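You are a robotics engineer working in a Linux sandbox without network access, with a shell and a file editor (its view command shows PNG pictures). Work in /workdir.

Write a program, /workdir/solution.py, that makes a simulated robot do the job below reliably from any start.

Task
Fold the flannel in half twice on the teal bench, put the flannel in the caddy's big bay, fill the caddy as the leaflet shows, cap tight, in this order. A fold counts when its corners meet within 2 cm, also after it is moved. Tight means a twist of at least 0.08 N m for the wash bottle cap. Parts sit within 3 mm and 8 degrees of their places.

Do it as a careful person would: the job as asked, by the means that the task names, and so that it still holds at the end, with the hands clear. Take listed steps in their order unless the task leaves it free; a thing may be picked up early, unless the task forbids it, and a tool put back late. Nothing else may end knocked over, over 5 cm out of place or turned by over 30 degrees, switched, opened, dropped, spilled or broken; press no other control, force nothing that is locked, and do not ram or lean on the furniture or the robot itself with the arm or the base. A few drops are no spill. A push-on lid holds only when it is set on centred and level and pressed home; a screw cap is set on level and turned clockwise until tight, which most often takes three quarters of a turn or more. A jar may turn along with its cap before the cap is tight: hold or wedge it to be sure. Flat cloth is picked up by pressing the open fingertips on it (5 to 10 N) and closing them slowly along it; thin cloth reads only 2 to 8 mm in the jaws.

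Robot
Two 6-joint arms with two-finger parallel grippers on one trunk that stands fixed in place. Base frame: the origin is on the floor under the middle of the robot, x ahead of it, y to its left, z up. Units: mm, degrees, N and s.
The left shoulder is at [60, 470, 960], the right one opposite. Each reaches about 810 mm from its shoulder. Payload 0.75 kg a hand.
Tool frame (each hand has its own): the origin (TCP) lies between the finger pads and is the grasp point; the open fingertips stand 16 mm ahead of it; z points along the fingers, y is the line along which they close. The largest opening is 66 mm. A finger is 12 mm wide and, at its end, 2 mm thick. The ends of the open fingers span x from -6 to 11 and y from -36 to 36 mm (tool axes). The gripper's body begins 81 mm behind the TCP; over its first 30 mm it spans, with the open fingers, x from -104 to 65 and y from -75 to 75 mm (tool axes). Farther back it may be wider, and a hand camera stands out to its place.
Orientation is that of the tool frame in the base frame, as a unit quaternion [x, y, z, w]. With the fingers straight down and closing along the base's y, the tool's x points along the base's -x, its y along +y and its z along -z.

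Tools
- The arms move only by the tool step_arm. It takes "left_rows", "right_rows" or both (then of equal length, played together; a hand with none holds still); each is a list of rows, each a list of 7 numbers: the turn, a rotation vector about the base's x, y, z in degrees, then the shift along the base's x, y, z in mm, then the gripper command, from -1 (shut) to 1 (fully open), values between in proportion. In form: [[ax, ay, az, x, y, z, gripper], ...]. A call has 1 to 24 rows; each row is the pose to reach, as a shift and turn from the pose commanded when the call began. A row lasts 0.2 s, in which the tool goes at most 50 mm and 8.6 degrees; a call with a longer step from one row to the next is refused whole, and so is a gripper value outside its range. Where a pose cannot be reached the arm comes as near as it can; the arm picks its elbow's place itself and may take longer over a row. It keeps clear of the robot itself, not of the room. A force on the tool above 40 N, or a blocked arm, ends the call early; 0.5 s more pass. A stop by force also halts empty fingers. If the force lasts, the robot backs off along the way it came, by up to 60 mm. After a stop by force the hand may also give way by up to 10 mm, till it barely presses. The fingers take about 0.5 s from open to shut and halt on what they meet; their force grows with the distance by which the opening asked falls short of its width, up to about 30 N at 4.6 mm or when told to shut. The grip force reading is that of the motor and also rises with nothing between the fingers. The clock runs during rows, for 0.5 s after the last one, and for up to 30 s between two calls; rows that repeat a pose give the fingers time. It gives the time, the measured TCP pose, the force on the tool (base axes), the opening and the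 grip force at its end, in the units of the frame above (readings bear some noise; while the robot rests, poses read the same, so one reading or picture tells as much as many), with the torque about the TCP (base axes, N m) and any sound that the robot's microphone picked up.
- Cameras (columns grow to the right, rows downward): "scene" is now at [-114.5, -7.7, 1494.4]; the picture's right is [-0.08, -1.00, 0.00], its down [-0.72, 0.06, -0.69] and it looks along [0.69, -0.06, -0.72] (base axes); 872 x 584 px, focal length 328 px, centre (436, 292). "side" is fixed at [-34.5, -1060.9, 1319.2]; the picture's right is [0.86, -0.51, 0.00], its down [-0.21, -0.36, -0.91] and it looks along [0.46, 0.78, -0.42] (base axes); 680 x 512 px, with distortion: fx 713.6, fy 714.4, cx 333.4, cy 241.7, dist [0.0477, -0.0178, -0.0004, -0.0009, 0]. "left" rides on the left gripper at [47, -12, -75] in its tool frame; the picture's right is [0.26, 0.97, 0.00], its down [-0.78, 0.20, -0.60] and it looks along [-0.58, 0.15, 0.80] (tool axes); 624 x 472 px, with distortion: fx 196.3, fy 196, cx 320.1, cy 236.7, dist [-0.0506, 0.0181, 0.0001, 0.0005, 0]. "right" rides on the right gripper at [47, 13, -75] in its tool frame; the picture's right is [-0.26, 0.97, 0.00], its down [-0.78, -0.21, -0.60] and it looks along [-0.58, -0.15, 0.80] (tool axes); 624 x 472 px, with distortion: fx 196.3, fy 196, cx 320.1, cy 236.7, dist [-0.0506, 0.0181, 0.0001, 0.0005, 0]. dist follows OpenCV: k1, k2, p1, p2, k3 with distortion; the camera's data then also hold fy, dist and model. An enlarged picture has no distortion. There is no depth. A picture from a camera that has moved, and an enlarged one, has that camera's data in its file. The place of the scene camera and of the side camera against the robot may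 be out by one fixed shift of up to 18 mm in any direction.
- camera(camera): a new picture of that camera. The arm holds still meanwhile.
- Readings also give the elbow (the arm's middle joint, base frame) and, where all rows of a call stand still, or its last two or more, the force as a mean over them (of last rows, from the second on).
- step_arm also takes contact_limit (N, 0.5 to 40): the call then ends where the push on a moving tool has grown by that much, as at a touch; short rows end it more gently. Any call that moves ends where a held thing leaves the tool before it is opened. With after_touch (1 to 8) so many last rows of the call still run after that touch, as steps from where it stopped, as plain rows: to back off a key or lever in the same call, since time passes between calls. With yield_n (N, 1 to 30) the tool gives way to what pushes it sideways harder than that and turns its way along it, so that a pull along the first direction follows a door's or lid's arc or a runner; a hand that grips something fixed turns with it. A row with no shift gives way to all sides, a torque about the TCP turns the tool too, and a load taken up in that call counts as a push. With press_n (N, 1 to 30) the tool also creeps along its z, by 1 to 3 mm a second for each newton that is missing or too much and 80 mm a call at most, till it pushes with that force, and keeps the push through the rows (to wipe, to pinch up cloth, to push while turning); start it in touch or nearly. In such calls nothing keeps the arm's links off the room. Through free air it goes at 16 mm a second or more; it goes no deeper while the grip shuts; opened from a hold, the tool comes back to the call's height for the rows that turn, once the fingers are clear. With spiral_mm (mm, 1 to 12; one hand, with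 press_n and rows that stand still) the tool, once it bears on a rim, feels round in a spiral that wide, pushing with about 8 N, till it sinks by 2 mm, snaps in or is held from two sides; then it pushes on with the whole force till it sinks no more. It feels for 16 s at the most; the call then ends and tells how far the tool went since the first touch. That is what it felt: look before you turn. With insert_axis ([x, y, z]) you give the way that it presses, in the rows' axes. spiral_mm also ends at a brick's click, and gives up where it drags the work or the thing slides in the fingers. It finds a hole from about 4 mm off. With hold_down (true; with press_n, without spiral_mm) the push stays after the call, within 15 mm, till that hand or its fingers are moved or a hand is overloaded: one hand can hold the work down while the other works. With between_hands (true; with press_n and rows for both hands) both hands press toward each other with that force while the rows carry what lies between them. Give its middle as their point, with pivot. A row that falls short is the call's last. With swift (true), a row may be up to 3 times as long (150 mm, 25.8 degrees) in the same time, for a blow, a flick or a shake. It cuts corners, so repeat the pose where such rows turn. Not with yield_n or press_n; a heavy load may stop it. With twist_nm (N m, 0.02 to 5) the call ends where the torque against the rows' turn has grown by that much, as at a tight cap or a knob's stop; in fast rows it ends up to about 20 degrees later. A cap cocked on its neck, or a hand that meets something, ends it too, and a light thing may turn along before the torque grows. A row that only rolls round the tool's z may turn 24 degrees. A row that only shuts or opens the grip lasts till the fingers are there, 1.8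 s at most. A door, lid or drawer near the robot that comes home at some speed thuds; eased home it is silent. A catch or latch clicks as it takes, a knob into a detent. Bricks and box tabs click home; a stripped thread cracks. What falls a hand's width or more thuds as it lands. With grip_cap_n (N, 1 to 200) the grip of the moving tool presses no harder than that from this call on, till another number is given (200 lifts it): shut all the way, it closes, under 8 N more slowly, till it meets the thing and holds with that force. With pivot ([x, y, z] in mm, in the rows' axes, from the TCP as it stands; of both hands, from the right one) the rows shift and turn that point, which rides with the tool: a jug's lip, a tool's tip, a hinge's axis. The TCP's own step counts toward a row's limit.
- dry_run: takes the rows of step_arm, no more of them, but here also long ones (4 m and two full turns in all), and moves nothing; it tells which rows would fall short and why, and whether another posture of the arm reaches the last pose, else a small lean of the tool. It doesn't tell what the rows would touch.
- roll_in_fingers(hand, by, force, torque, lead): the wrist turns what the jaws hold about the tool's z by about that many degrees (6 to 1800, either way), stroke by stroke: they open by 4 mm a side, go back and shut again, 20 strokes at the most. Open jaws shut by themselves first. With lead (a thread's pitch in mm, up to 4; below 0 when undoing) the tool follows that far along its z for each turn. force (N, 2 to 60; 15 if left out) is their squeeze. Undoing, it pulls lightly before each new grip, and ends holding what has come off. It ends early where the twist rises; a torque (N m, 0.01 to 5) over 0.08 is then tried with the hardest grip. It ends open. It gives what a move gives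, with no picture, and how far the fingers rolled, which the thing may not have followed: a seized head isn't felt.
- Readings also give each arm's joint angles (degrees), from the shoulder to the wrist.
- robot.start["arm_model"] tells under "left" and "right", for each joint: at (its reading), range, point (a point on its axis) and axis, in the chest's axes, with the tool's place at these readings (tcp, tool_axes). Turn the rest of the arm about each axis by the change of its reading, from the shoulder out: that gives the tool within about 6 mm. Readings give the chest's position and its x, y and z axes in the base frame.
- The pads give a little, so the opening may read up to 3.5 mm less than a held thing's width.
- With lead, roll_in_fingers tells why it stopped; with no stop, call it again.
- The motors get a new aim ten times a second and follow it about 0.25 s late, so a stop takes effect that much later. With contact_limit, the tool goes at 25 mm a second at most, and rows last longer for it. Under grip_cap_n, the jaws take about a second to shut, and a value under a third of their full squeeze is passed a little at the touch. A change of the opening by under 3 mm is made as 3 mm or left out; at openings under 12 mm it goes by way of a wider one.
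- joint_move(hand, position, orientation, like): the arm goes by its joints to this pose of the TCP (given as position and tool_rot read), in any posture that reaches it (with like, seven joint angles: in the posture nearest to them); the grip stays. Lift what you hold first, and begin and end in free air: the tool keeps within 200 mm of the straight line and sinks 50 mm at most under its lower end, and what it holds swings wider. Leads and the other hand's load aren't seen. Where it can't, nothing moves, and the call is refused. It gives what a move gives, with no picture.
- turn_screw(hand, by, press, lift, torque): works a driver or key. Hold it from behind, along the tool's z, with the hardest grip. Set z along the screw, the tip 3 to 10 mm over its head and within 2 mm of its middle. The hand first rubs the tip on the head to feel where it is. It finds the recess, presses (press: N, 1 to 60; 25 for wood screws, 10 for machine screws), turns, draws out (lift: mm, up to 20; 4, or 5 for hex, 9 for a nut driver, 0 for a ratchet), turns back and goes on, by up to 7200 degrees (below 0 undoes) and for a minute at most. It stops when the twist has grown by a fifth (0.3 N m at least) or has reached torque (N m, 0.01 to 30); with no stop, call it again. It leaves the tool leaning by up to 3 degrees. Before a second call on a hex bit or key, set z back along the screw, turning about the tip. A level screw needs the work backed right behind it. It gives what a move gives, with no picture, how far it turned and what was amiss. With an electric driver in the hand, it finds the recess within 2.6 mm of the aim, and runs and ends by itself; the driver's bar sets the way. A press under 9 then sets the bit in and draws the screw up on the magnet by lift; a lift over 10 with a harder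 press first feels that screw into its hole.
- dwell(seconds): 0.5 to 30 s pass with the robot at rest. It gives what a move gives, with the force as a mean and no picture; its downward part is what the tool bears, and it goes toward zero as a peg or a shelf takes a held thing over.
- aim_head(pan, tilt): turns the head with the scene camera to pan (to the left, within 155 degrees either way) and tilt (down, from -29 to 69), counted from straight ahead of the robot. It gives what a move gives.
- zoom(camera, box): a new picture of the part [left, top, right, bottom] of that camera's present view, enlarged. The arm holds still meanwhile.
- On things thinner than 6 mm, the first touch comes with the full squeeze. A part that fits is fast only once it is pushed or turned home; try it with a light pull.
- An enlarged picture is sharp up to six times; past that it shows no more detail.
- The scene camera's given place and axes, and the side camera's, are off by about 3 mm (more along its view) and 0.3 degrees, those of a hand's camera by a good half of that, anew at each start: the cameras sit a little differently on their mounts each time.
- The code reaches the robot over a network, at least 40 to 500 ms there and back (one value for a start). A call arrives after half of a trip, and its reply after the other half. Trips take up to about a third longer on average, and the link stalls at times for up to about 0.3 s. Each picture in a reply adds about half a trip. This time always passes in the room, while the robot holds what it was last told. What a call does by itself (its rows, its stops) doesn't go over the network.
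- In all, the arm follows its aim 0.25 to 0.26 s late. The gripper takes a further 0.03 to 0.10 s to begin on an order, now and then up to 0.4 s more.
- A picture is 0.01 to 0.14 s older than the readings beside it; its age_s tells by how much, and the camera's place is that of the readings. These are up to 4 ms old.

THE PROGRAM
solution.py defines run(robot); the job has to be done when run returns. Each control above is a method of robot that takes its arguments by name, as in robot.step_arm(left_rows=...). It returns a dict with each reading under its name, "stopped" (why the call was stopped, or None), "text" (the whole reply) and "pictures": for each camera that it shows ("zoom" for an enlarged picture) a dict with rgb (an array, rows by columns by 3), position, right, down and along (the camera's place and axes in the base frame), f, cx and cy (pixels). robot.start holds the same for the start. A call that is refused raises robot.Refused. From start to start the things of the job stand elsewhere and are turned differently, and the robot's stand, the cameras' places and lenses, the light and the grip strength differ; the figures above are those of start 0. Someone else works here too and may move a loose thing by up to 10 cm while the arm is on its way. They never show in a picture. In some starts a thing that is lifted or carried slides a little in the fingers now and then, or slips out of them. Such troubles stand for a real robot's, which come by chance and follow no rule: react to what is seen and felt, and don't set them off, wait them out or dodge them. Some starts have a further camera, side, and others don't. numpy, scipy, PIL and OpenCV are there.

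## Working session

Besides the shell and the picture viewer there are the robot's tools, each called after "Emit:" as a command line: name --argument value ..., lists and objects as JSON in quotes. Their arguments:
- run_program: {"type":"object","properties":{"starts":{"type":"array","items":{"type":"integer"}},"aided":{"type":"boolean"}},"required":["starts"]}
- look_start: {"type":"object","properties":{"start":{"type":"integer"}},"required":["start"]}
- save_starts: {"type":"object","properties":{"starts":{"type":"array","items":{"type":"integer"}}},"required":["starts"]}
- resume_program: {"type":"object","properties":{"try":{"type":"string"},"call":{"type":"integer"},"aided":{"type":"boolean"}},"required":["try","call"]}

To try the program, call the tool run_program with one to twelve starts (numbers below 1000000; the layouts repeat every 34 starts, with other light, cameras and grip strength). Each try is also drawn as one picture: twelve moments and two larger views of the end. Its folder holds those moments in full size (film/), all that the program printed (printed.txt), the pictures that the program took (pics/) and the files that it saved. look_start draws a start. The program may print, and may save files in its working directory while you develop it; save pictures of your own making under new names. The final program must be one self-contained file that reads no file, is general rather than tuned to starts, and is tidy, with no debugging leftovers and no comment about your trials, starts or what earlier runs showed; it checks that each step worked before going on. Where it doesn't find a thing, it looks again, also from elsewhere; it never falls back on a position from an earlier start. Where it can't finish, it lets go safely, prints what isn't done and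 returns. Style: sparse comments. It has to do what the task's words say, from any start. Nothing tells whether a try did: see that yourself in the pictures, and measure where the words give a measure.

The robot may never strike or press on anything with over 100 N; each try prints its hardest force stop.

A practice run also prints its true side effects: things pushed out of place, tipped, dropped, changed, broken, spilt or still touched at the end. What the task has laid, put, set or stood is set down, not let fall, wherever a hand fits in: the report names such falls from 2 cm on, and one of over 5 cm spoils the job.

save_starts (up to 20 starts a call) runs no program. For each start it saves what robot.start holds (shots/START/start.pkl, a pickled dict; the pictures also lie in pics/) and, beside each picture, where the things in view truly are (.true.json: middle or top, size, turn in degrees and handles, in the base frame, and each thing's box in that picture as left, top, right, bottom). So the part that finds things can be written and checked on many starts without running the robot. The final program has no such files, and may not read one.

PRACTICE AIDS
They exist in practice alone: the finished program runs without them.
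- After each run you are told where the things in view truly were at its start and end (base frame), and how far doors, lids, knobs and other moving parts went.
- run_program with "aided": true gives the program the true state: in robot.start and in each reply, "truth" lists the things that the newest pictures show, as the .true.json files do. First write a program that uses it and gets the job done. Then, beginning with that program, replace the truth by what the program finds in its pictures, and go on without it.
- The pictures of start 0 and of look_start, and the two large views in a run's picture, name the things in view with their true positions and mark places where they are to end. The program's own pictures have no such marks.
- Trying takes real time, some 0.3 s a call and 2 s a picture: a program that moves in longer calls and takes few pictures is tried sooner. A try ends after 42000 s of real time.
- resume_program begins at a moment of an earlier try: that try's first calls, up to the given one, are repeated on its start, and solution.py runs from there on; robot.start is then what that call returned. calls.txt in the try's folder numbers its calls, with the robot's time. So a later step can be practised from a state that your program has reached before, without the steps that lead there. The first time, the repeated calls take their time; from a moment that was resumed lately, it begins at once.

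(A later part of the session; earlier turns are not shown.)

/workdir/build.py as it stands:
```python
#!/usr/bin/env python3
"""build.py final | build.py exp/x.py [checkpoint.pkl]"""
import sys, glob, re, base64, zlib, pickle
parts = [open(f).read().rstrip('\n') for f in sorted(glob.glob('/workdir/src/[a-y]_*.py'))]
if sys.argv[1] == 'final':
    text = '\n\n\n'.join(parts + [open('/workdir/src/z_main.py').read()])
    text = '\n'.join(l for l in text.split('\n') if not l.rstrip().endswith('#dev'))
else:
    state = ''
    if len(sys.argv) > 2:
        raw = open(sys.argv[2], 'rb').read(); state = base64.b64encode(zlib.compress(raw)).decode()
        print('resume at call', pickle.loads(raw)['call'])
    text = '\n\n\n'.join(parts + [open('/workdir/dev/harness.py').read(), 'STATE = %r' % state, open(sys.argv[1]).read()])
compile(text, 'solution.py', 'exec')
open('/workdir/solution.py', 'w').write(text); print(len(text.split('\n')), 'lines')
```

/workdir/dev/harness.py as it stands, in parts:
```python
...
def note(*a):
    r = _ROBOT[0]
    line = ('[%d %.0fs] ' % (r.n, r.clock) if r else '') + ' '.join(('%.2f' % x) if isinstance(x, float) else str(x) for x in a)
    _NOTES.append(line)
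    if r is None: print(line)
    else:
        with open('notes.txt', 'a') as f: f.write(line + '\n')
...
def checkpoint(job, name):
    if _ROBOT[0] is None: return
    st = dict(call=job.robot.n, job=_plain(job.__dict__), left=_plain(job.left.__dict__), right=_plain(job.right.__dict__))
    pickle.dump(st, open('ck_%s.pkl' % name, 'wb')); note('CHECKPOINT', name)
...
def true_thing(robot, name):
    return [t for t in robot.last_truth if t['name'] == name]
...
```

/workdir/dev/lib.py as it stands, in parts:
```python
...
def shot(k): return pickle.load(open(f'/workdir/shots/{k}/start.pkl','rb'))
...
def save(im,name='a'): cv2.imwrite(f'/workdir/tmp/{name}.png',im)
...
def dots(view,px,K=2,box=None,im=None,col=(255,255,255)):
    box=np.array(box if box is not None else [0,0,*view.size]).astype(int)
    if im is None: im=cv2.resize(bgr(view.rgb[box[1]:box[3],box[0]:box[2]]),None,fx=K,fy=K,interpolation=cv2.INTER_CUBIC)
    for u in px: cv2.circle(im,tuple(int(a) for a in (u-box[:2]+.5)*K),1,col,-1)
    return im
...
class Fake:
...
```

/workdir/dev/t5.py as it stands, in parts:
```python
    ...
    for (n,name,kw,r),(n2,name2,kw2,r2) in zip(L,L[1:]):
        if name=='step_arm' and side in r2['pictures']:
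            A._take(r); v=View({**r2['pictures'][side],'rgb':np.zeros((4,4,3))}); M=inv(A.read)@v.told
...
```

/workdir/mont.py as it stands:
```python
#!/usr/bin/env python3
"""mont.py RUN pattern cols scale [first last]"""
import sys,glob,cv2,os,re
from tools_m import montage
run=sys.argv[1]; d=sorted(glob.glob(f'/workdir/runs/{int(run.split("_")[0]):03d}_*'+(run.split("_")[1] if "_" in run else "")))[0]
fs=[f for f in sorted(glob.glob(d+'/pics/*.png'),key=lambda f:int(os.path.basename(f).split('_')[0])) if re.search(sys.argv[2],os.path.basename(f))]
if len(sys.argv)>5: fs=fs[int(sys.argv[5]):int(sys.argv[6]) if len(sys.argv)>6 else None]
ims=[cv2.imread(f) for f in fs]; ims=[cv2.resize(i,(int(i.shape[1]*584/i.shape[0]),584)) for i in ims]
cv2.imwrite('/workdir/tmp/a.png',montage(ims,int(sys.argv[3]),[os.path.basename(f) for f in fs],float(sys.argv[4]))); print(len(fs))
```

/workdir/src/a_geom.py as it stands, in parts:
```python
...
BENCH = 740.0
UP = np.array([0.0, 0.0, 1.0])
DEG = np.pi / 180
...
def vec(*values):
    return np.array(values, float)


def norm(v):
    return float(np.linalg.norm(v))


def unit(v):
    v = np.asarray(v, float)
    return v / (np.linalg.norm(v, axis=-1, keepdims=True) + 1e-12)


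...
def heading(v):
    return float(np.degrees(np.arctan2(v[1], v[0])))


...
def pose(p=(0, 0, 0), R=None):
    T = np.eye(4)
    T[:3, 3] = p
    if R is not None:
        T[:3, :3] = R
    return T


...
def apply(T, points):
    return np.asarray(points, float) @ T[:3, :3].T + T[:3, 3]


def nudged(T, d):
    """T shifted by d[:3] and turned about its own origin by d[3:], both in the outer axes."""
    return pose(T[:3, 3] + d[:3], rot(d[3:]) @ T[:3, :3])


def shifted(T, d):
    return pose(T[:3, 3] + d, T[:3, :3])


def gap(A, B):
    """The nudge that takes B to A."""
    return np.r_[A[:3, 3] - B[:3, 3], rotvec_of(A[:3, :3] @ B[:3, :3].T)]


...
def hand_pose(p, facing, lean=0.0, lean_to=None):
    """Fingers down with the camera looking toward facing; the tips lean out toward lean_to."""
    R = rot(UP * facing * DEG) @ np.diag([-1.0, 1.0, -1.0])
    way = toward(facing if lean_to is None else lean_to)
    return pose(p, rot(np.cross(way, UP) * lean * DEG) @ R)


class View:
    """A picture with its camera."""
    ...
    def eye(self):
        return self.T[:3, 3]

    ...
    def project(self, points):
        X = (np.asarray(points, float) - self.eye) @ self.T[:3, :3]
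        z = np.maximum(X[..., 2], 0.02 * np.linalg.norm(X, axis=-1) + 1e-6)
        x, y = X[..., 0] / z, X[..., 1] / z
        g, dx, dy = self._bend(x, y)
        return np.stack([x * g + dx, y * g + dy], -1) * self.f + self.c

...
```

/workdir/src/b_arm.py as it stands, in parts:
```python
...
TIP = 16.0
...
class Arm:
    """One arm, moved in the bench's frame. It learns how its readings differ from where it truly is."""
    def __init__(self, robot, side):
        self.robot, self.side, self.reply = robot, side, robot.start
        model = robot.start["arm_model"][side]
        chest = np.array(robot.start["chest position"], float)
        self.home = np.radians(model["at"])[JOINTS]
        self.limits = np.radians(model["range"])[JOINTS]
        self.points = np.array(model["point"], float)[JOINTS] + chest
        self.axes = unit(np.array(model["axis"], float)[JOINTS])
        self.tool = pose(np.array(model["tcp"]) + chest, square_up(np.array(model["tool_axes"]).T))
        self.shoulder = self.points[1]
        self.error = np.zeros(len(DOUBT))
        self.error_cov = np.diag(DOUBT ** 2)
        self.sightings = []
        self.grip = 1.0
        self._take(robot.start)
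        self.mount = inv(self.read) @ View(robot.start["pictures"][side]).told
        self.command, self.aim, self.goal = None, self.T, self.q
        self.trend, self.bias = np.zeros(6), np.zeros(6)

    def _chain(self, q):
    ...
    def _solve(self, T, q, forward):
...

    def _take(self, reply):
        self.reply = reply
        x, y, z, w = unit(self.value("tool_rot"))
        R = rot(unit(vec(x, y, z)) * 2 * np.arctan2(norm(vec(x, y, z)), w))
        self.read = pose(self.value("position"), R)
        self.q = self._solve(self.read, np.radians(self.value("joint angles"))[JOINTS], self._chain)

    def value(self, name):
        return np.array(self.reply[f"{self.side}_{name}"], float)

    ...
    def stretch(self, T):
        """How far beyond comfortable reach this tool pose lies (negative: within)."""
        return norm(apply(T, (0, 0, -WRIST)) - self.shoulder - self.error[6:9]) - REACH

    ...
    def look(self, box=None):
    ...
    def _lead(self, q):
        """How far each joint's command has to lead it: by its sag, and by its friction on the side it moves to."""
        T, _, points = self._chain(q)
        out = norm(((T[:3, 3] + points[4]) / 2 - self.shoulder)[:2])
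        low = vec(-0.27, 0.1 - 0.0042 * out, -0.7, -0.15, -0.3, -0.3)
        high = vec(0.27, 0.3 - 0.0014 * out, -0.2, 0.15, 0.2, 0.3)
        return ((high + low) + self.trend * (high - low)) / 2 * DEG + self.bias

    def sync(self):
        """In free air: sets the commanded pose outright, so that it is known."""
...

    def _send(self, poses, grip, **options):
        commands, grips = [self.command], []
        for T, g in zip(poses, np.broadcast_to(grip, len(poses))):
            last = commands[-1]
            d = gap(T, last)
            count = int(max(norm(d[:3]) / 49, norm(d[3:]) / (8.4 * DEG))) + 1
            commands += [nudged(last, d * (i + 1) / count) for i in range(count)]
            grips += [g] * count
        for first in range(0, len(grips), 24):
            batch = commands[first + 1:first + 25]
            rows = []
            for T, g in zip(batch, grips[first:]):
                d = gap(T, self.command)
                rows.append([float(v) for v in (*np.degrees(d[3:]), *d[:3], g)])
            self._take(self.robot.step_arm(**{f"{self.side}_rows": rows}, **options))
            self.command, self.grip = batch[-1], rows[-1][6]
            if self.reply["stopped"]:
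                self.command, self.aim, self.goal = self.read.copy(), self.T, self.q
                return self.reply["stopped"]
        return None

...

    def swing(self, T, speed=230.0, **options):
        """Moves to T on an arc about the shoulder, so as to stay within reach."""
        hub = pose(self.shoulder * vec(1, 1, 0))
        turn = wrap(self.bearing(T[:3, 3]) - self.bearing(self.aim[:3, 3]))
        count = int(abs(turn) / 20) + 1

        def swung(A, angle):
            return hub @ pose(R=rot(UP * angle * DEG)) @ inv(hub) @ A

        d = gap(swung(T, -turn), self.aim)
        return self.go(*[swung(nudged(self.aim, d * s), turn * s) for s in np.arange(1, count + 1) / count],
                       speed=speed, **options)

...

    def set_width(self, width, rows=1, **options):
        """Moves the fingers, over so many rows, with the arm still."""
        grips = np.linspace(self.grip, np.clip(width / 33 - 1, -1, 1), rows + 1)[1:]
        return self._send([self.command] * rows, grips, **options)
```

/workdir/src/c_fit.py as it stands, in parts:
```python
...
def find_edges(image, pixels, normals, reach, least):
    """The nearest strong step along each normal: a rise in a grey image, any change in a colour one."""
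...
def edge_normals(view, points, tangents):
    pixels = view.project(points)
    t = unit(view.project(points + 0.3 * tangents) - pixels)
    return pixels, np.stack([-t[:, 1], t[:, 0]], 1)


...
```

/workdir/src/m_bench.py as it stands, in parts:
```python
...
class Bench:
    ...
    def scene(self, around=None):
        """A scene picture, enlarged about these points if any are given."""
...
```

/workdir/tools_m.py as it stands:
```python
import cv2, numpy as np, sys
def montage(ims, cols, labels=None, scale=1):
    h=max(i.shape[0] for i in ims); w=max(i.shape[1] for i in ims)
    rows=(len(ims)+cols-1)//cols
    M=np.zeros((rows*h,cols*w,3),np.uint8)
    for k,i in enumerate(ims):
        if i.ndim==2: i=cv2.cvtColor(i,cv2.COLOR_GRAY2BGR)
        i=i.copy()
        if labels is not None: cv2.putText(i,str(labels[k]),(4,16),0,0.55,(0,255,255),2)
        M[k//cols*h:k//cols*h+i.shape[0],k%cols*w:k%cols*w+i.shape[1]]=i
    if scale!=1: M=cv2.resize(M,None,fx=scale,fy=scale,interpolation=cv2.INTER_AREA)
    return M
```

View /workdir/tmp/a.png

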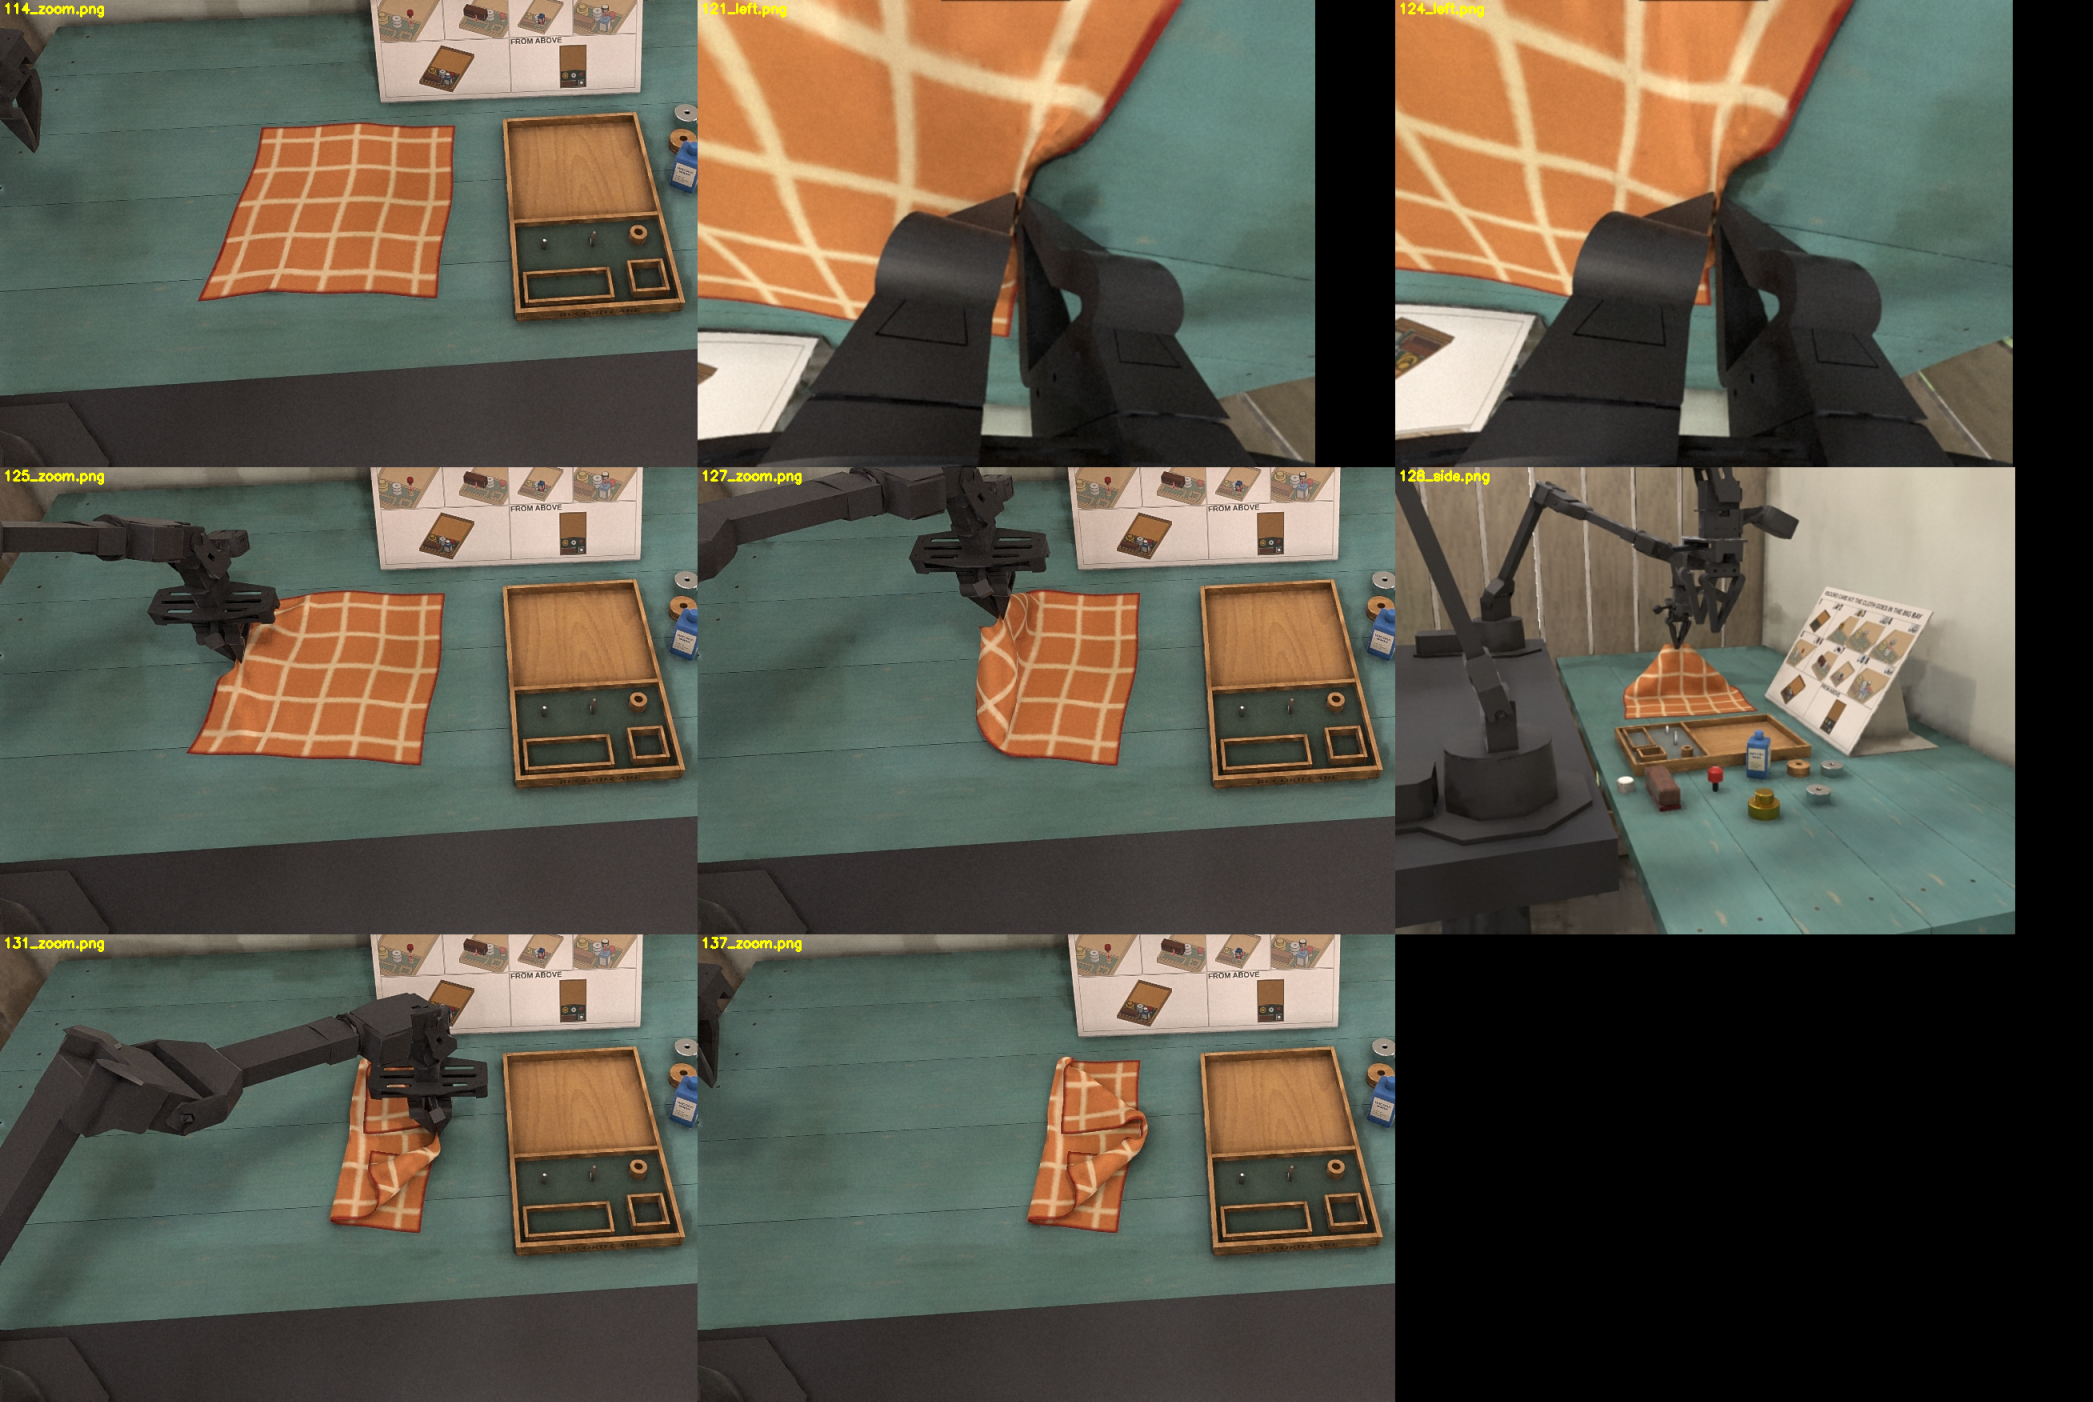

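```bash
cd /workdir && python3 - <<'E'
s=open('src/b_arm.py').read()
a=s.index("    def _send(self, poses, grip"); b=s.index("    def swing(self, T")
new='''    def commands(self, path, trim=False):
        """The commands that take the tool along these poses. With trim, the last move's miss is made up for."""
        q, commands = self.q, []
        for T in path:
            goal = self._solve(T, q, self._true)
            trend = np.clip(self.trend + (goal - q) / (0.08 * DEG), -1, 1)
            if trim and not commands:
                gain = np.where(trend * self.trend > 0, 0.85, 0.45)
                self.bias = np.clip(self.bias + gain * (self.goal - q), -1.5 * DEG, 1.5 * DEG)
            self.bias = self.bias * np.exp(-np.abs(goal - q).max() / (40 * DEG))
            q, self.trend = goal, trend
            aim = q + self._lead(q)
            aim[2] = max(aim[2], 15 * DEG)
            commands.append(self._chain(aim)[0])
        self.aim, self.goal = path[-1], q
        return commands

    def follow(self, path, width=None, trim=False, **options):
        """Plays tool poses, one a row. Returns why it stopped."""
        return play({self: (self.commands(path, trim), self.grip_for(width))}, **options)

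    def grip_for(self, width):
        return self.grip if width is None else np.clip(np.asarray(width) / 33 - 1, -1, 1)

    def go(self, *stops, **options):
        return go({self: stops}, **options)

'''
s=s[:a]+new+s[b:]
a=s.index("    def set_width(self")
s=s[:a]+'''    def set_width(self, width, rows=1, **options):
        return set_widths([self], width, rows, **options)


def play(moves, **options):
    """Sends commanded poses and grips, the same number for each arm. Returns why it stopped."""
    arms = list(moves)
    count = len(moves[arms[0]][0])
    rows = {arm: [] for arm in arms}
    last = {arm: arm.command for arm in arms}
    for k in range(count):
        steps = {arm: gap(moves[arm][0][k], last[arm]) for arm in arms}
        parts = int(max(max(norm(d[:3]) / 49, norm(d[3:]) / (8.4 * DEG)) for d in steps.values())) + 1
        for arm in arms:
            grip = np.broadcast_to(moves[arm][1], count)[k]
            rows[arm] += [(nudged(last[arm], steps[arm] * (i + 1) / parts), grip) for i in range(parts)]
            last[arm] = moves[arm][0][k]
    for first in range(0, len(rows[arms[0]]), 24):
        call = {}
        for arm in arms:
            batch = [(gap(T, arm.command), grip) for T, grip in rows[arm][first:first + 24]]
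            call[f"{arm.side}_rows"] = [[float(v) for v in (*np.degrees(d[3:]), *d[:3], grip)] for d, grip in batch]
        reply = arms[0].robot.step_arm(**call, **options)
        for arm in arms:
            arm.take(reply)
            arm.command, arm.grip = rows[arm][first:first + 24][-1]
            if reply["stopped"]:
                arm.command, arm.aim, arm.goal = arm.read.copy(), arm.T, arm.q
        if reply["stopped"]:
            return reply["stopped"]
    return None


def go(stops, speed=200.0, width=None, trim=False, **options):
    """Moves each arm in straight lines through its tool poses, in step, easing out at the last."""
    paths = {arm: [arm.aim] for arm in stops}
    legs = list(zip(*stops.values()))
    for leg in legs:
        steps = {arm: gap(T, paths[arm][-1]) for arm, T in zip(stops, leg)}
        shift, turn = (max(norm(d[part]) for d in steps.values()) for part in (slice(3), slice(3, 6)))
        count = int(max(shift / (0.2 * speed), turn / (min(7.5, speed / 15) * DEG))) + 1
        shares = np.arange(1, count + 1) / count
        if leg is legs[-1] and max(shift, 200 * turn) / count > 10:
            shares = np.r_[shares[:-1], 1 - 0.4 / count, 1 - 0.12 / count, 1 - 0.02 / count, 1]
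        for arm, path in paths.items():
            path += [nudged(path[-1], steps[arm] * s) for s in shares]
    return play({arm: (arm.commands(path[1:], trim), arm.grip_for(width)) for arm, path in paths.items()}, **options)


def set_widths(arms, width, rows=1, **options):
    """Moves the fingers, over so many rows, with the arms still."""
    return play({arm: ([arm.command] * rows, np.linspace(arm.grip, arm.grip_for(width), rows + 1)[1:])
                 for arm in arms}, **options)
'''
s=s.replace("self._take(","self.take(").replace("def _take(","def take(")
open('src/b_arm.py','w').write(s)
E
sed -n '/^def go/,/^def set_widths/p' src/b_arm.py | head -5
cat > exp/common.py <<'E'
WIDE = np.array([[200, -230, 740], [680, 500, 740], [200, 500, 740], [680, -230, 740]], float)
def cloth_truth(job, zoom=True):
    v = job.scene(WIDE)
    f = true_thing(job.robot, 'flannel')[0]; c = true_thing(job.robot, 'record care caddy')
    if c: job.off = np.r_[job.caddy[:2, 3] - c[0]['centre'][:2], 0]
    note('cloth', np.round(np.array(f['own_corners']) + job.off - UP * BENCH).astype(int).tolist(), 'top', f['top_z'] - BENCH, 'open', f['lies_open'])
    job.outline = np.array(f['corners']) + job.off
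    return np.array(f['own_corners']) + job.off
def tip_pose(arm, p, facing, lean=None, h=0):
    p = vec(p[0], p[1], BENCH + h)
    if lean is None:
        lean = next(l for l in range(0, 70) if arm.stretch(hand_pose(p, facing, l) @ pose((0, 0, -TIP))) < -8)
    return hand_pose(p, facing, lean) @ pose((0, 0, -TIP))
def press(arms, force=7):
    """arms at a few mm above the bench."""
    f0 = {a: a.value('wrist_force') for a in arms}
    need = {a: force * norm((a.aim[:3, 3] - a.shoulder)[:2]) ** 2 / 336000 for a in arms}
    go({a: [shifted(a.aim, -UP * (apply(a.aim, (0, 0, TIP))[2] - BENCH + need[a]))] for a in arms}, speed=30)
    for k in range(3):
        lack = {a: need[a] - (a.T[2, 3] - a.aim[2, 3]) for a in arms}
        note('press', [(a.side, round(apply(a.T, (0, 0, TIP))[2] - BENCH, 1), round(need[a], 1), round(lack[a], 1), a.value('wrist_force') - f0[a]) for a in arms])
        if max(lack[a] / max(need[a], 2) for a in arms) < .3: break
        go({a: [shifted(a.aim, -UP * max(lack[a], 0))] for a in arms}, speed=30)
def shut(arms, rows=6):
    set_widths(arms, 0, rows); set_widths(arms, 0, 2)
    note('shut', [(a.side, a.width, float(a.value('grasp_force'))) for a in arms])
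E
cat > exp/c2.py <<'E'
exec(open('/workdir/exp/common.py').read())
def experiment(job):
    L, R = job.left, job.right
    A, D, C, B = cloth_truth(job)
    u = unit((B + C - A - D) * vec(1, 1, 0)); v = np.cross(UP, u); yaw = heading(u)
    W = 26
    TL = tip_pose(L, A + u * 10 - v * 9, yaw - 90, h=6); TR = tip_pose(R, D + u * 10 + v * 9, yaw + 90, h=6)
    L.swing(shifted(TL, UP * 50), width=W); R.swing(shifted(TR, UP * 50), width=W)
    go({L: [TL], R: [TR]}, speed=80)
    L.look(); R.look()
    press([L, R]); shut([L, R])
    go({L: [shifted(TL, UP * 30)], R: [shifted(TR, UP * 30)]}, speed=60); note(L.width, R.width)
    L.look(); R.look(); cloth_truth(job)
    checkpoint(job, 'pinched')
E
./build.py exp/c2.py runs/012_start9/ck_cal.pkl
```

```text
def go(stops, speed=200.0, width=None, trim=False, **options):
    """Moves each arm in straight lines through its tool poses, in step, easing out at the last."""
    paths = {arm: [arm.aim] for arm in stops}
    legs = list(zip(*stops.values()))
    for leg in legs:
resume at call 92
857 lines
```

Emit:
resume_program --try "012_start9" --call 92 --aided true

```text
start 9: the program ran to its end; ended at 154 s after 14 calls; force stops 0; side effects: polishing cloth is still touched; picture: runs/014_start9/film.png
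truly, at the start (base frame, mm): flannel middle [475.0, 216.0, 741.0], its own corners [[327.0, 381.0, 741.0], [310.0, 80.0, 741.0], [613.0, 57.0, 741.0], [630.0, 358.0, 743.0]], 100% lying open; teal bench top [570.0, 30.0, 740.0], turned -90.0 degrees; caddy's big bay top [501.0, -120.0, 748.0], turned -90.0 degrees; velvet record brush middle [295.0, -314.0, 758.0], turned -89.0 degrees; record wash bottle middle [475.0, -273.0, 780.0], turned -32.0 degrees; record weight middle [428.0, -413.0, 758.0], turned -83.0 degrees; spindle adapter middle [529.0, -392.0, 749.0], turned 111.0 degrees; spindle adapter middle [599.0, -304.0, 749.0], turned 91.0 degrees; stylus brush middle [384.0, -315.0, 760.0], turned -133.0 degrees; wash bottle cap middle [245.0, -268.0, 749.0], turned -85.0 degrees; brush stand middle [545.0, -285.0, 749.0], turned 180.0 degrees; record care caddy middle [435.0, -120.0, 761.0], turned -90.0 degrees
truly, at the end (base frame, mm): flannel middle [467.0, 213.0, 742.0], its own corners [[321.0, 375.0, 741.0], [320.0, 77.0, 768.0], [606.0, 54.0, 741.0], [622.0, 357.0, 742.0]], 100% lying open; caddy's big bay top [501.0, -120.0, 748.0], turned -90.0 degrees; velvet record brush middle [295.0, -314.0, 758.0], turned -89.0 degrees; record wash bottle middle [475.0, -273.0, 780.0], turned -32.0 degrees; record weight middle [428.0, -413.0, 758.0], turned -83.0 degrees; spindle adapter middle [529.0, -392.0, 749.0], turned 111.0 degrees; spindle adapter middle [599.0, -304.0, 749.0], turned 91.0 degrees; stylus brush middle [384.0, -315.0, 760.0], turned -133.0 degrees; wash bottle cap middle [245.0, -268.0, 749.0], turned -85.0 degrees; record care caddy middle [435.0, -120.0, 761.0], turned -90.0 degrees; brush stand middle [545.0, -285.0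, 749.0], turned 180.0 degrees
```

```bash
cd /workdir && cat runs/014_start9/notes.txt && ./mont.py 14 'left|right|zoom' 3 0.6 1
```

```text
[93 122s] cloth [[325, 374, 1], [308, 73, 1], [611, 50, 1], [628, 351, 3]] top 4.00 open 1.00
[99 136s] press [('left', np.float64(-0.9), 1.8, np.float64(0.9), array([-0.2, -1. ,  0.8])), ('right', np.float64(-4.5), 7.7, np.float64(4.5), array([-3.4, -5.6,  2.4]))]
[100 137s] press [('left', np.float64(-1.1), 1.8, np.float64(0.3), array([-1.3, -0.8,  4.6])), ('right', np.float64(-4.9), 7.7, np.float64(0.4), array([3.4, 7. , 8.6]))]
[102 150s] shut [('left', 0.7, 3.2), ('right', 1.1, 23.3)]
[103 152s] STOP stopped in row 4 (left hand): the held thing left the tool; the commanded pose is now the measured one
[103 152s] 0.00 1.10
[106 152s] cloth [[319, 368, 1], [318, 70, 28], [604, 47, 1], [620, 350, 2]] top 28.00 open 1.00
[106 152s] CHECKPOINT pinched
[106 152s] END wall 60.30 cpu 0.55
5
```

View /workdir/tmp/a.png

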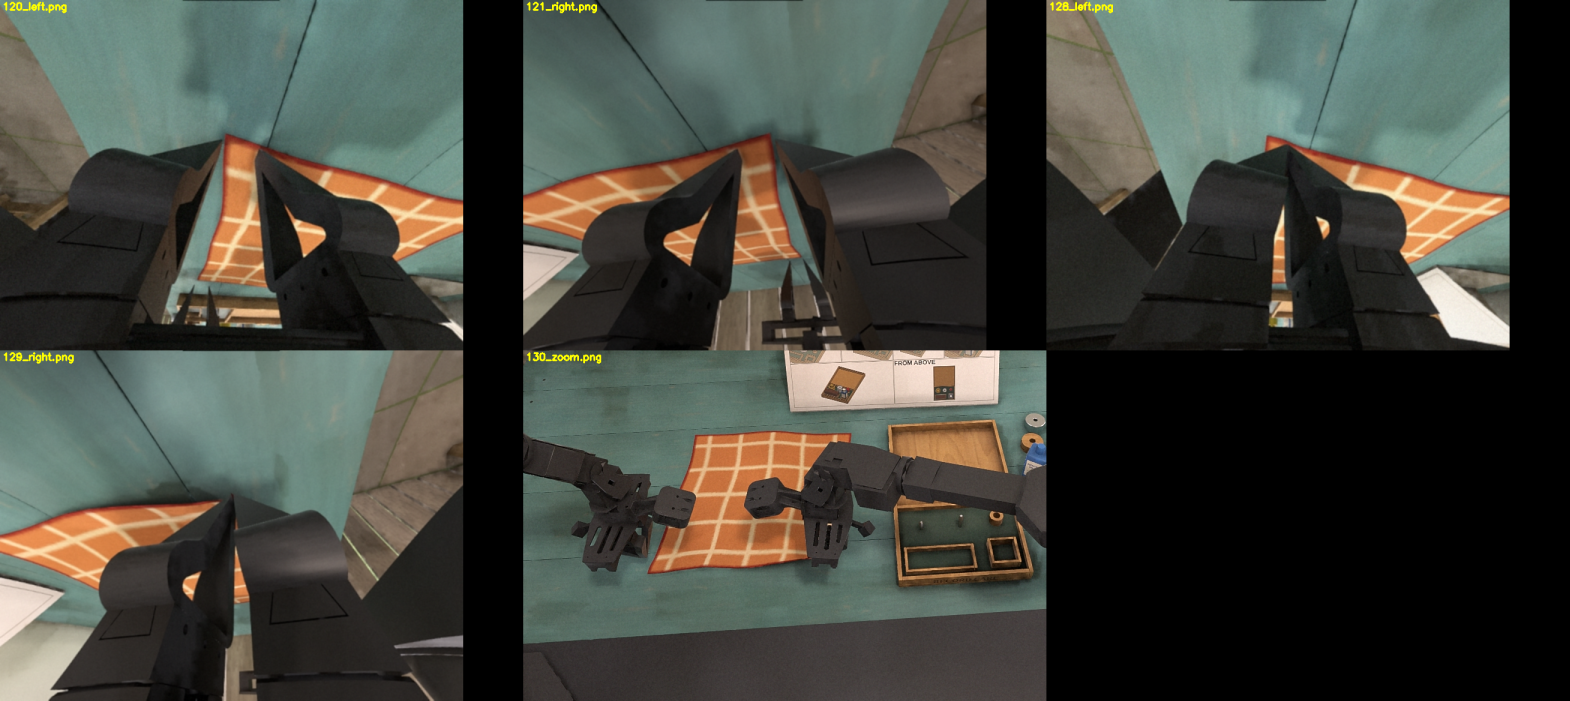

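```bash
cd /workdir && python3 - <<'E'
s=open('exp/common.py').read()
s=s.replace("round(apply(a.T, (0, 0, TIP))[2] - BENCH, 1), round(need[a], 1), round(lack[a], 1), a.value('wrist_force') - f0[a]) for a in arms])","'%.1f %.1f %.1f f %.1f' % (apply(a.T, (0, 0, TIP))[2] - BENCH, need[a], lack[a], (a.value('wrist_force') - f0[a])[2])) for a in arms])")
s=s.replace("    set_widths(arms, 0, rows); set_widths(arms, 0, 2)\n","    set_widths(arms, 0, rows)\n")
open('exp/common.py','w').write(s)
E
cat > exp/c3.py <<'E'
exec(open('/workdir/exp/common.py').read())
def experiment(job):
    L, R = job.left, job.right
    for W, out, side, force, rows in ((26, 3, 9, 9, 1), (26, 3, 9, 9, 3), (34, 3, 9, 9, 1), (34, 3, 9, 9, 4), (34, 10, 9, 9, 3), (24, -5, 9, 9, 2), (20, 3, 9, 9, 1), (34, -5, 9, 9, 3)):
        note('TRIAL', W, out, side, force, rows)
        A, D, C, B = cloth_truth(job)
        u = unit((B + C - A - D) * vec(1, 1, 0)); v = np.cross(UP, u); yaw = heading(u)
        c = W / 2 - out
        TL = tip_pose(L, A + u * c - v * side, yaw - 90, h=6); TR = tip_pose(R, D + u * c + v * side, yaw + 90, h=6)
        if L.aim[2, 3] > BENCH + 150:
            L.swing(shifted(TL, UP * 50), width=W); R.swing(shifted(TR, UP * 50), width=W)
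        go({L: [shifted(TL, UP * 20), TL], R: [shifted(TR, UP * 20), TR]}, speed=80, width=W)
        press([L, R], force); shut([L, R], rows)
        if go({L: [shifted(TL, UP * 35)], R: [shifted(TR, UP * 35)]}, speed=60):
            L.sync(); R.sync()
        note('lifted', L.width, R.width)
        L.look([200, 130, 440, 311]); R.look([200, 130, 440, 311]); A, D, C, B = cloth_truth(job)
        note('  corner from tip', A - apply(L.T, (0, 0, TIP)), D - apply(R.T, (0, 0, TIP)))
        go({L: [shifted(TL, UP * 4 - u * 6)], R: [shifted(TR, UP * 4 - u * 6)]}, speed=60)
        set_widths([L, R], 20)
        go({L: [shifted(TL, UP * 2 - u * 25), shifted(TL, UP * 40 - u * 25)], R: [shifted(TR, UP * 4 - u * 25), shifted(TR, UP * 40 - u * 25)]}, speed=80)
    cloth_truth(job)
E
./build.py exp/c3.py runs/012_start9/ck_cal.pkl
```

```text
resume at call 92
865 lines
```

Emit:
resume_program --try "012_start9" --call 92 --aided true

```text
start 9: the program ran to its end; ended at 256 s after 95 calls; force stops 0; side effects: none; picture: runs/015_start9/film.png
truly, at the start (base frame, mm): flannel middle [475.0, 216.0, 741.0], its own corners [[327.0, 381.0, 741.0], [310.0, 80.0, 741.0], [613.0, 57.0, 741.0], [630.0, 358.0, 743.0]], 100% lying open; teal bench top [570.0, 30.0, 740.0], turned -90.0 degrees; caddy's big bay top [501.0, -120.0, 748.0], turned -90.0 degrees; velvet record brush middle [295.0, -314.0, 758.0], turned -89.0 degrees; record wash bottle middle [475.0, -273.0, 780.0], turned -32.0 degrees; record weight middle [428.0, -413.0, 758.0], turned -83.0 degrees; spindle adapter middle [529.0, -392.0, 749.0], turned 111.0 degrees; spindle adapter middle [599.0, -304.0, 749.0], turned 91.0 degrees; stylus brush middle [384.0, -315.0, 760.0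], turned -133.0 degrees; wash bottle cap middle [245.0, -268.0, 749.0], turned -85.0 degrees; brush stand middle [545.0, -285.0, 749.0], turned 180.0 degrees; record care caddy middle [435.0, -120.0, 761.0], turned -90.0 degrees
truly, at the end (base frame, mm): flannel middle [427.0, 218.0, 741.0], its own corners [[276.0, 376.0, 741.0], [270.0, 79.0, 750.0], [571.0, 64.0, 741.0], [575.0, 367.0, 743.0]], 100% lying open; teal bench top [570.0, 30.0, 740.0], turned -90.0 degrees; caddy's big bay top [501.0, -120.0, 748.0], turned -90.0 degrees; velvet record brush middle [295.0, -314.0, 758.0], turned -89.0 degrees; record wash bottle middle [475.0, -273.0, 780.0], turned -32.0 degrees; record weight middle [428.0, -413.0, 758.0], turned -83.0 degrees; spindle adapter middle [529.0, -392.0, 749.0], turned 111.0 degrees; spindle adapter middle [599.0, -304.0, 749.0], turned 91.0 degrees; stylus brush middle [384.0, -315.0, 760.0], turned -133.0 degrees; wash bottle cap middle [245.0, -268.0, 749.0], turned -85.0 degrees; record care caddy middle [435.0, -120.0, 761.0], turned -90.0 degrees
```

```bash
cd /workdir && cut -c1-170 runs/015_start9/notes.txt && python3 - <<'E'
import glob,cv2,os
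from tools_m import montage
fs=[f for f in sorted(glob.glob('runs/015_start9/pics/*.png')) if cv2.imread(f).shape[1]<800]
cv2.imwrite('tmp/a.png',montage([cv2.imread(f) for f in fs],4,[os.path.basename(f) for f in fs],0.55))
E
```

```text
[92 122s] TRIAL 26 3 9 9 1
[93 122s] cloth [[325, 374, 1], [308, 73, 1], [611, 50, 1], [628, 351, 3]] top 4.00 open 1.00
[97 135s] press [('left', '-1.1 2.3 1.1 f 3.5'), ('right', '-4.9 9.9 4.9 f 4.2')]
[98 136s] press [('left', '-1.2 2.3 0.2 f 6.1'), ('right', '-5.1 9.9 0.3 f 9.0')]
[99 141s] shut [('left', 2.0, 4.0), ('right', 1.6, 23.0)]
[100 143s] STOP stopped in row 4 (left hand): the held thing left the tool; the commanded pose is now the measured one
[102 145s] lifted 0.20 1.40
[105 145s] cloth [[317, 369, 1], [318, 70, 27], [605, 50, 1], [617, 353, 2]] top 27.00 open 1.00
[105 145s]   corner from tip [-17.26   5.27 -22.63] [-0.86 -8.99  6.44]
[108 151s] TRIAL 26 3 9 9 3
[109 151s] cloth [[317, 369, 1], [301, 71, 5], [601, 48, 1], [617, 350, 3]] top 5.00 open 1.00
[111 155s] press [('left', '-1.0 2.2 1.0 f 4.3'), ('right', '-4.9 9.7 5.0 f 3.6')]
[112 156s] press [('left', '-1.1 2.2 0.0 f 9.3'), ('right', '-5.3 9.7 0.4 f 7.7')]
[113 158s] STOP stopped in row 1 (left hand): the held thing left the tool; the commanded pose is now the measured one
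[113 158s] shut [('left', 16.9, 1.8), ('right', 17.8, 0.1)]
[114 160s] lifted 0.00 1.30
[117 160s] cloth [[309, 367, 1], [313, 77, 73], [588, 42, 1], [608, 344, 2]] top 73.00 open 1.00
[117 160s]   corner from tip [-19.74   8.05 -43.02] [-0.42 -7.65 19.22]
[120 167s] TRIAL 34 3 9 9 1
[121 167s] cloth [[310, 367, 1], [287, 69, 7], [588, 42, 1], [608, 344, 2]] top 7.00 open 1.00
[123 170s] press [('left', '0.9 2.2 -0.9 f 0.1'), ('right', '3.5 9.5 -3.4 f 0.3')]
[124 172s] shut [('left', 0.0, 17.9), ('right', 0.0, 16.5)]
[125 174s] lifted 0.00 0.00
[128 174s] cloth [[310, 367, 1], [287, 69, 7], [588, 42, 1], [608, 344, 2]] top 7.00 open 1.00
[128 174s]   corner from tip [-15.55  10.01 -43.18] [-18.49 -12.82 -46.39]
[131 181s] TRIAL 34 3 9 9 4
[132 181s] cloth [[310, 367, 1], [287, 69, 7], [588, 42, 1], [608, 344, 2]] top 7.00 open 1.00
[134 185s] press [('left', '-0.4 2.2 0.4 f 0.2'), ('right', '2.7 9.5 -2.6 f -0.3')]
[135 187s] shut [('left', 2.0, 22.3), ('right', 0.0, 17.8)]
[136 190s] lifted 2.00 0.00
[139 190s] cloth [[328, 365, 46], [282, 76, 6], [583, 53, 1], [589, 355, 3]] top 59.00 open 0.99
[139 190s]   corner from tip [2.19 9.49 2.07] [-24.68  -7.86 -51.72]
[142 197s] TRIAL 34 10 9 9 3
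[143 197s] cloth [[303, 370, 1], [282, 74, 7], [583, 53, 1], [590, 355, 3]] top 11.00 open 1.00
[145 200s] press [('left', '1.0 2.0 -1.0 f -0.3'), ('right', '3.0 9.6 -3.0 f -0.7')]
[146 202s] shut [('left', 2.0, 23.2), ('right', 1.3, 23.2)]
[147 205s] lifted 2.00 0.90
[150 205s] cloth [[313, 368, 45], [291, 73, 63], [569, 57, 1], [573, 360, 3]] top 63.00 open 0.98
[150 205s]   corner from tip [1.12 7.9  1.58] [ -1.22 -14.18   9.58]
[153 212s] TRIAL 24 -5 9 9 2
[154 212s] cloth [[282, 370, 1], [268, 72, 10], [569, 57, 1], [573, 360, 3]] top 11.00 open 1.00
[156 215s] press [('left', '1.2 1.9 -1.2 f 0.1'), ('right', '6.2 9.4 -6.2 f -0.7')]
[157 217s] shut [('left', 0.0, 18.4), ('right', 0.0, 18.3)]
[158 219s] lifted 0.00 0.00
[161 219s] cloth [[276, 369, 1], [268, 72, 10], [569, 57, 1], [573, 360, 3]] top 10.00 open 1.00
[161 219s]   corner from tip [-25.44   9.38 -42.44] [-20.95 -13.72 -44.82]
[164 226s] TRIAL 20 3 9 9 1
[165 226s] cloth [[276, 369, 1], [268, 72, 10], [569, 57, 1], [573, 360, 3]] top 10.00 open 1.00
[167 229s] press [('left', '1.8 1.7 -1.8 f 0.2'), ('right', '4.6 9.3 -4.5 f 1.0')]
[168 231s] shut [('left', 0.0, 17.9), ('right', 0.0, 18.1)]
[169 233s] lifted 0.00 0.00
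[172 233s] cloth [[274, 369, 1], [268, 72, 10], [569, 57, 1], [573, 360, 3]] top 10.00 open 1.00
[172 233s]   corner from tip [-10.6    9.42 -42.59] [-10.04 -14.7  -45.55]
[175 240s] TRIAL 34 -5 9 9 3
[176 240s] cloth [[274, 369, 1], [268, 72, 10], [569, 57, 1], [573, 360, 3]] top 10.00 open 1.00
[178 244s] press [('left', '1.2 1.8 -1.2 f 0.7'), ('right', '5.6 9.5 -5.5 f -0.3')]
[179 246s] shut [('left', 0.0, 18.4), ('right', 0.0, 18.0)]
[180 248s] lifted 0.00 0.00
[183 248s] cloth [[274, 369, 1], [268, 72, 10], [569, 57, 1], [573, 360, 3]] top 10.00 open 1.00
[183 248s]   corner from tip [-24.45  10.39 -42.88] [-24.54 -14.31 -45.12]
[187 256s] cloth [[274, 369, 1], [268, 72, 10], [569, 57, 1], [573, 360, 3]] top 10.00 open 1.00
[187 256s] END wall 242.65 cpu 1.68
```

View /workdir/tmp/a.png

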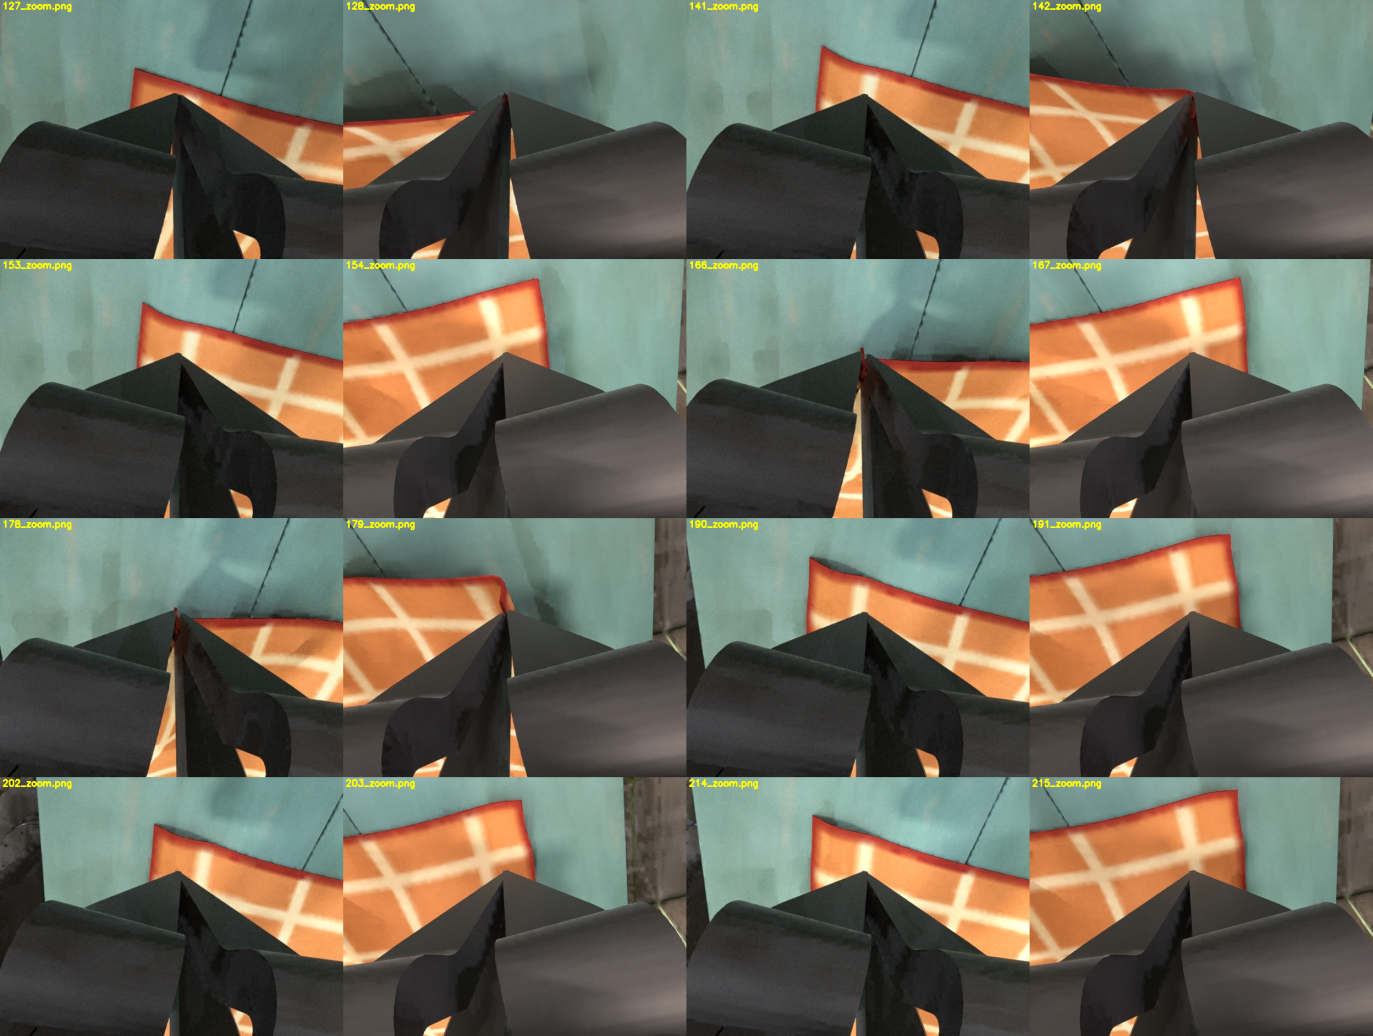

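```bash
cd /workdir && cat > dev/t6.py <<'E'
from lib import *
def model(s,w=66.):
    zt,x1,x2,g,a,a2,b,t=s; P=[];Tn=[];O=[]
    for sg in(-1,1):
        m=vec(1,sg,1); c1=vec(x1,w/2+g,zt); c2=vec(x2,w/2+g,zt); c3=c2+vec(0,t,0); mid=vec(0,w/2+4,zt-18)
        for p,d,ls in((c1,c2-c1,np.linspace(.15,.85,7)),(c1,vec(-a,0,-1),np.linspace(2,40,14)),(c3,vec(a2,b,-1),np.linspace(2,22,9))):
            for l in ls: P.append((p+d*l)*m); Tn.append(unit(d)*m); O.append(mid*m)
    return np.array(P),np.array(Tn),np.array(O)
V=[]
for k in range(34):
    s=shot(k)
    for side in('right','left'):
        v=View(s['pictures'][side]); rb=Fake(); rb.start=s; A=Arm(rb,side); M=A.mount; M[:3,3]=(47.15,12.46 if side=='right' else -12.46,-75.25)
        v.T=M; v.g=np.sqrt(v.rgb.astype(np.float32).max(2))*16; v.k=(k,side); v.w=A.width; V.append(v)
s=vec(16,-5,7,0,.1,.1,.5,2); D=np.zeros((len(V),3)); s0=s.copy(); ws=vec(1,1,1,1,10,10,3,1)*.5
for reach in(9,7,5,3,2,2):
    obs=[]
    for v,d in zip(V,D):
        P,Tn,O=model(s,v.w); px,n=edge_normals(v,P+d,Tn); n*=np.sign(((px-v.project(O+d))*n).sum(1))[:,None]
        o,f=find_edges(v.g,px,n,reach,3); obs.append((px+n*o[:,None],n,f))
    for it in range(6):
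        N=8+3*len(V); H=np.zeros((N,N)); g=np.zeros(N); H[:8,:8]=np.diag(ws**2); g[:8]=ws**2*(s0-s); RR=[]
        for i,(v,(t,n,f)) in enumerate(zip(V,obs)):
            r=lambda s,d:((v.project(model(s,v.w)[0]+d)-t)*n).sum(1)
            r0=r(s,D[i]); J=np.stack([(r(s+e*1e-3,D[i])-r0)*1e3 for e in np.eye(8)]+[(r(s,D[i]+e*1e-3)-r0)*1e3 for e in np.eye(3)],1)
            w=f/(1+(r0/max(.3,reach/5))**2); ix=np.r_[:8,8+3*i:11+3*i]; H[np.ix_(ix,ix)]+=J.T@(J*w[:,None]); g[ix]-=J.T@(w*r0)
            H[ix[8:],ix[8:]]+=.3; g[ix[8:]]-=.3*D[i]; RR.append(r0[f])
        x=np.linalg.solve(H,g); s=s+x[:8]; D=D+x[8:].reshape(-1,3)
    print(reach,s,np.median(np.abs(np.concatenate(RR))),D.mean(0),D.std(0))
print(D[18:22],[np.round(np.mean(np.abs(r)<.7),2) for r in RR][:20]); print(np.cov(D[::2].T))
ims=[]
for i in (0,1,18,19):
    v=V[i]; px=v.project(model(s,v.w)[0]+D[i]); ims.append(dots(v,px,K=3,box=[200,160,440,290],col=(0,0,255)))
save(montage(ims,2))
E
cd dev && python3 t6.py
```

```text
9 [13.49 -0.69  9.4  -0.67  0.18  0.21  0.4   1.2 ] 0.43721723503076443 [ 0.08  0.2  -0.03] [1.15 1.17 1.74]
7 [16.43 -1.67  7.92  0.29  0.19  0.23  0.34  2.33] 0.3417986403577047 [0.05 0.18 0.01] [1.38 1.09 1.67]
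5 [16.22 -1.49  8.05  0.21  0.2   0.22  0.36  2.2 ] 0.27634952532769724 [0.06 0.16 0.  ] [1.4  1.1  1.61]
3 [15.94 -1.31  8.08  0.11  0.21  0.22  0.37  2.5 ] 0.19939030128810203 [ 0.06  0.15 -0.  ] [1.38 1.09 1.53]
2 [15.67 -1.15  8.13 -0.03  0.21  0.22  0.38  2.76] 0.15311347263911435 [ 0.06  0.15 -0.  ] [1.37 1.07 1.5 ]
2 [15.51 -1.06  8.17 -0.11  0.21  0.22  0.38  2.92] 0.1426651427620548 [ 0.06  0.15 -0.01] [1.37 1.07 1.53]
[[-0.43 -1.18 -0.51]
 [-1.79  0.72  1.52]
 [ 0.81  0.31 -2.7 ]
 [-0.9   0.93  2.5 ]] [np.float64(0.93), np.float64(0.82), np.float64(0.91), np.float64(0.83), np.float64(0.91), np.float64(0.89), np.float64(0.75), np.float64(0.91), np.float64(0.88), np.float64(0.89), np.float64(0.82), np.float64(0.93), np.float64(0.76), np.float64(0.81), np.float64(0.93), np.float64(0.91), np.float64(0.89), np.float64(0.79), np.float64(0.93), np.float64(0.78)]
[[ 1.78 -0.16 -0.85]
 [-0.16  1.27  0.15]
 [-0.85  0.15  1.73]]
```

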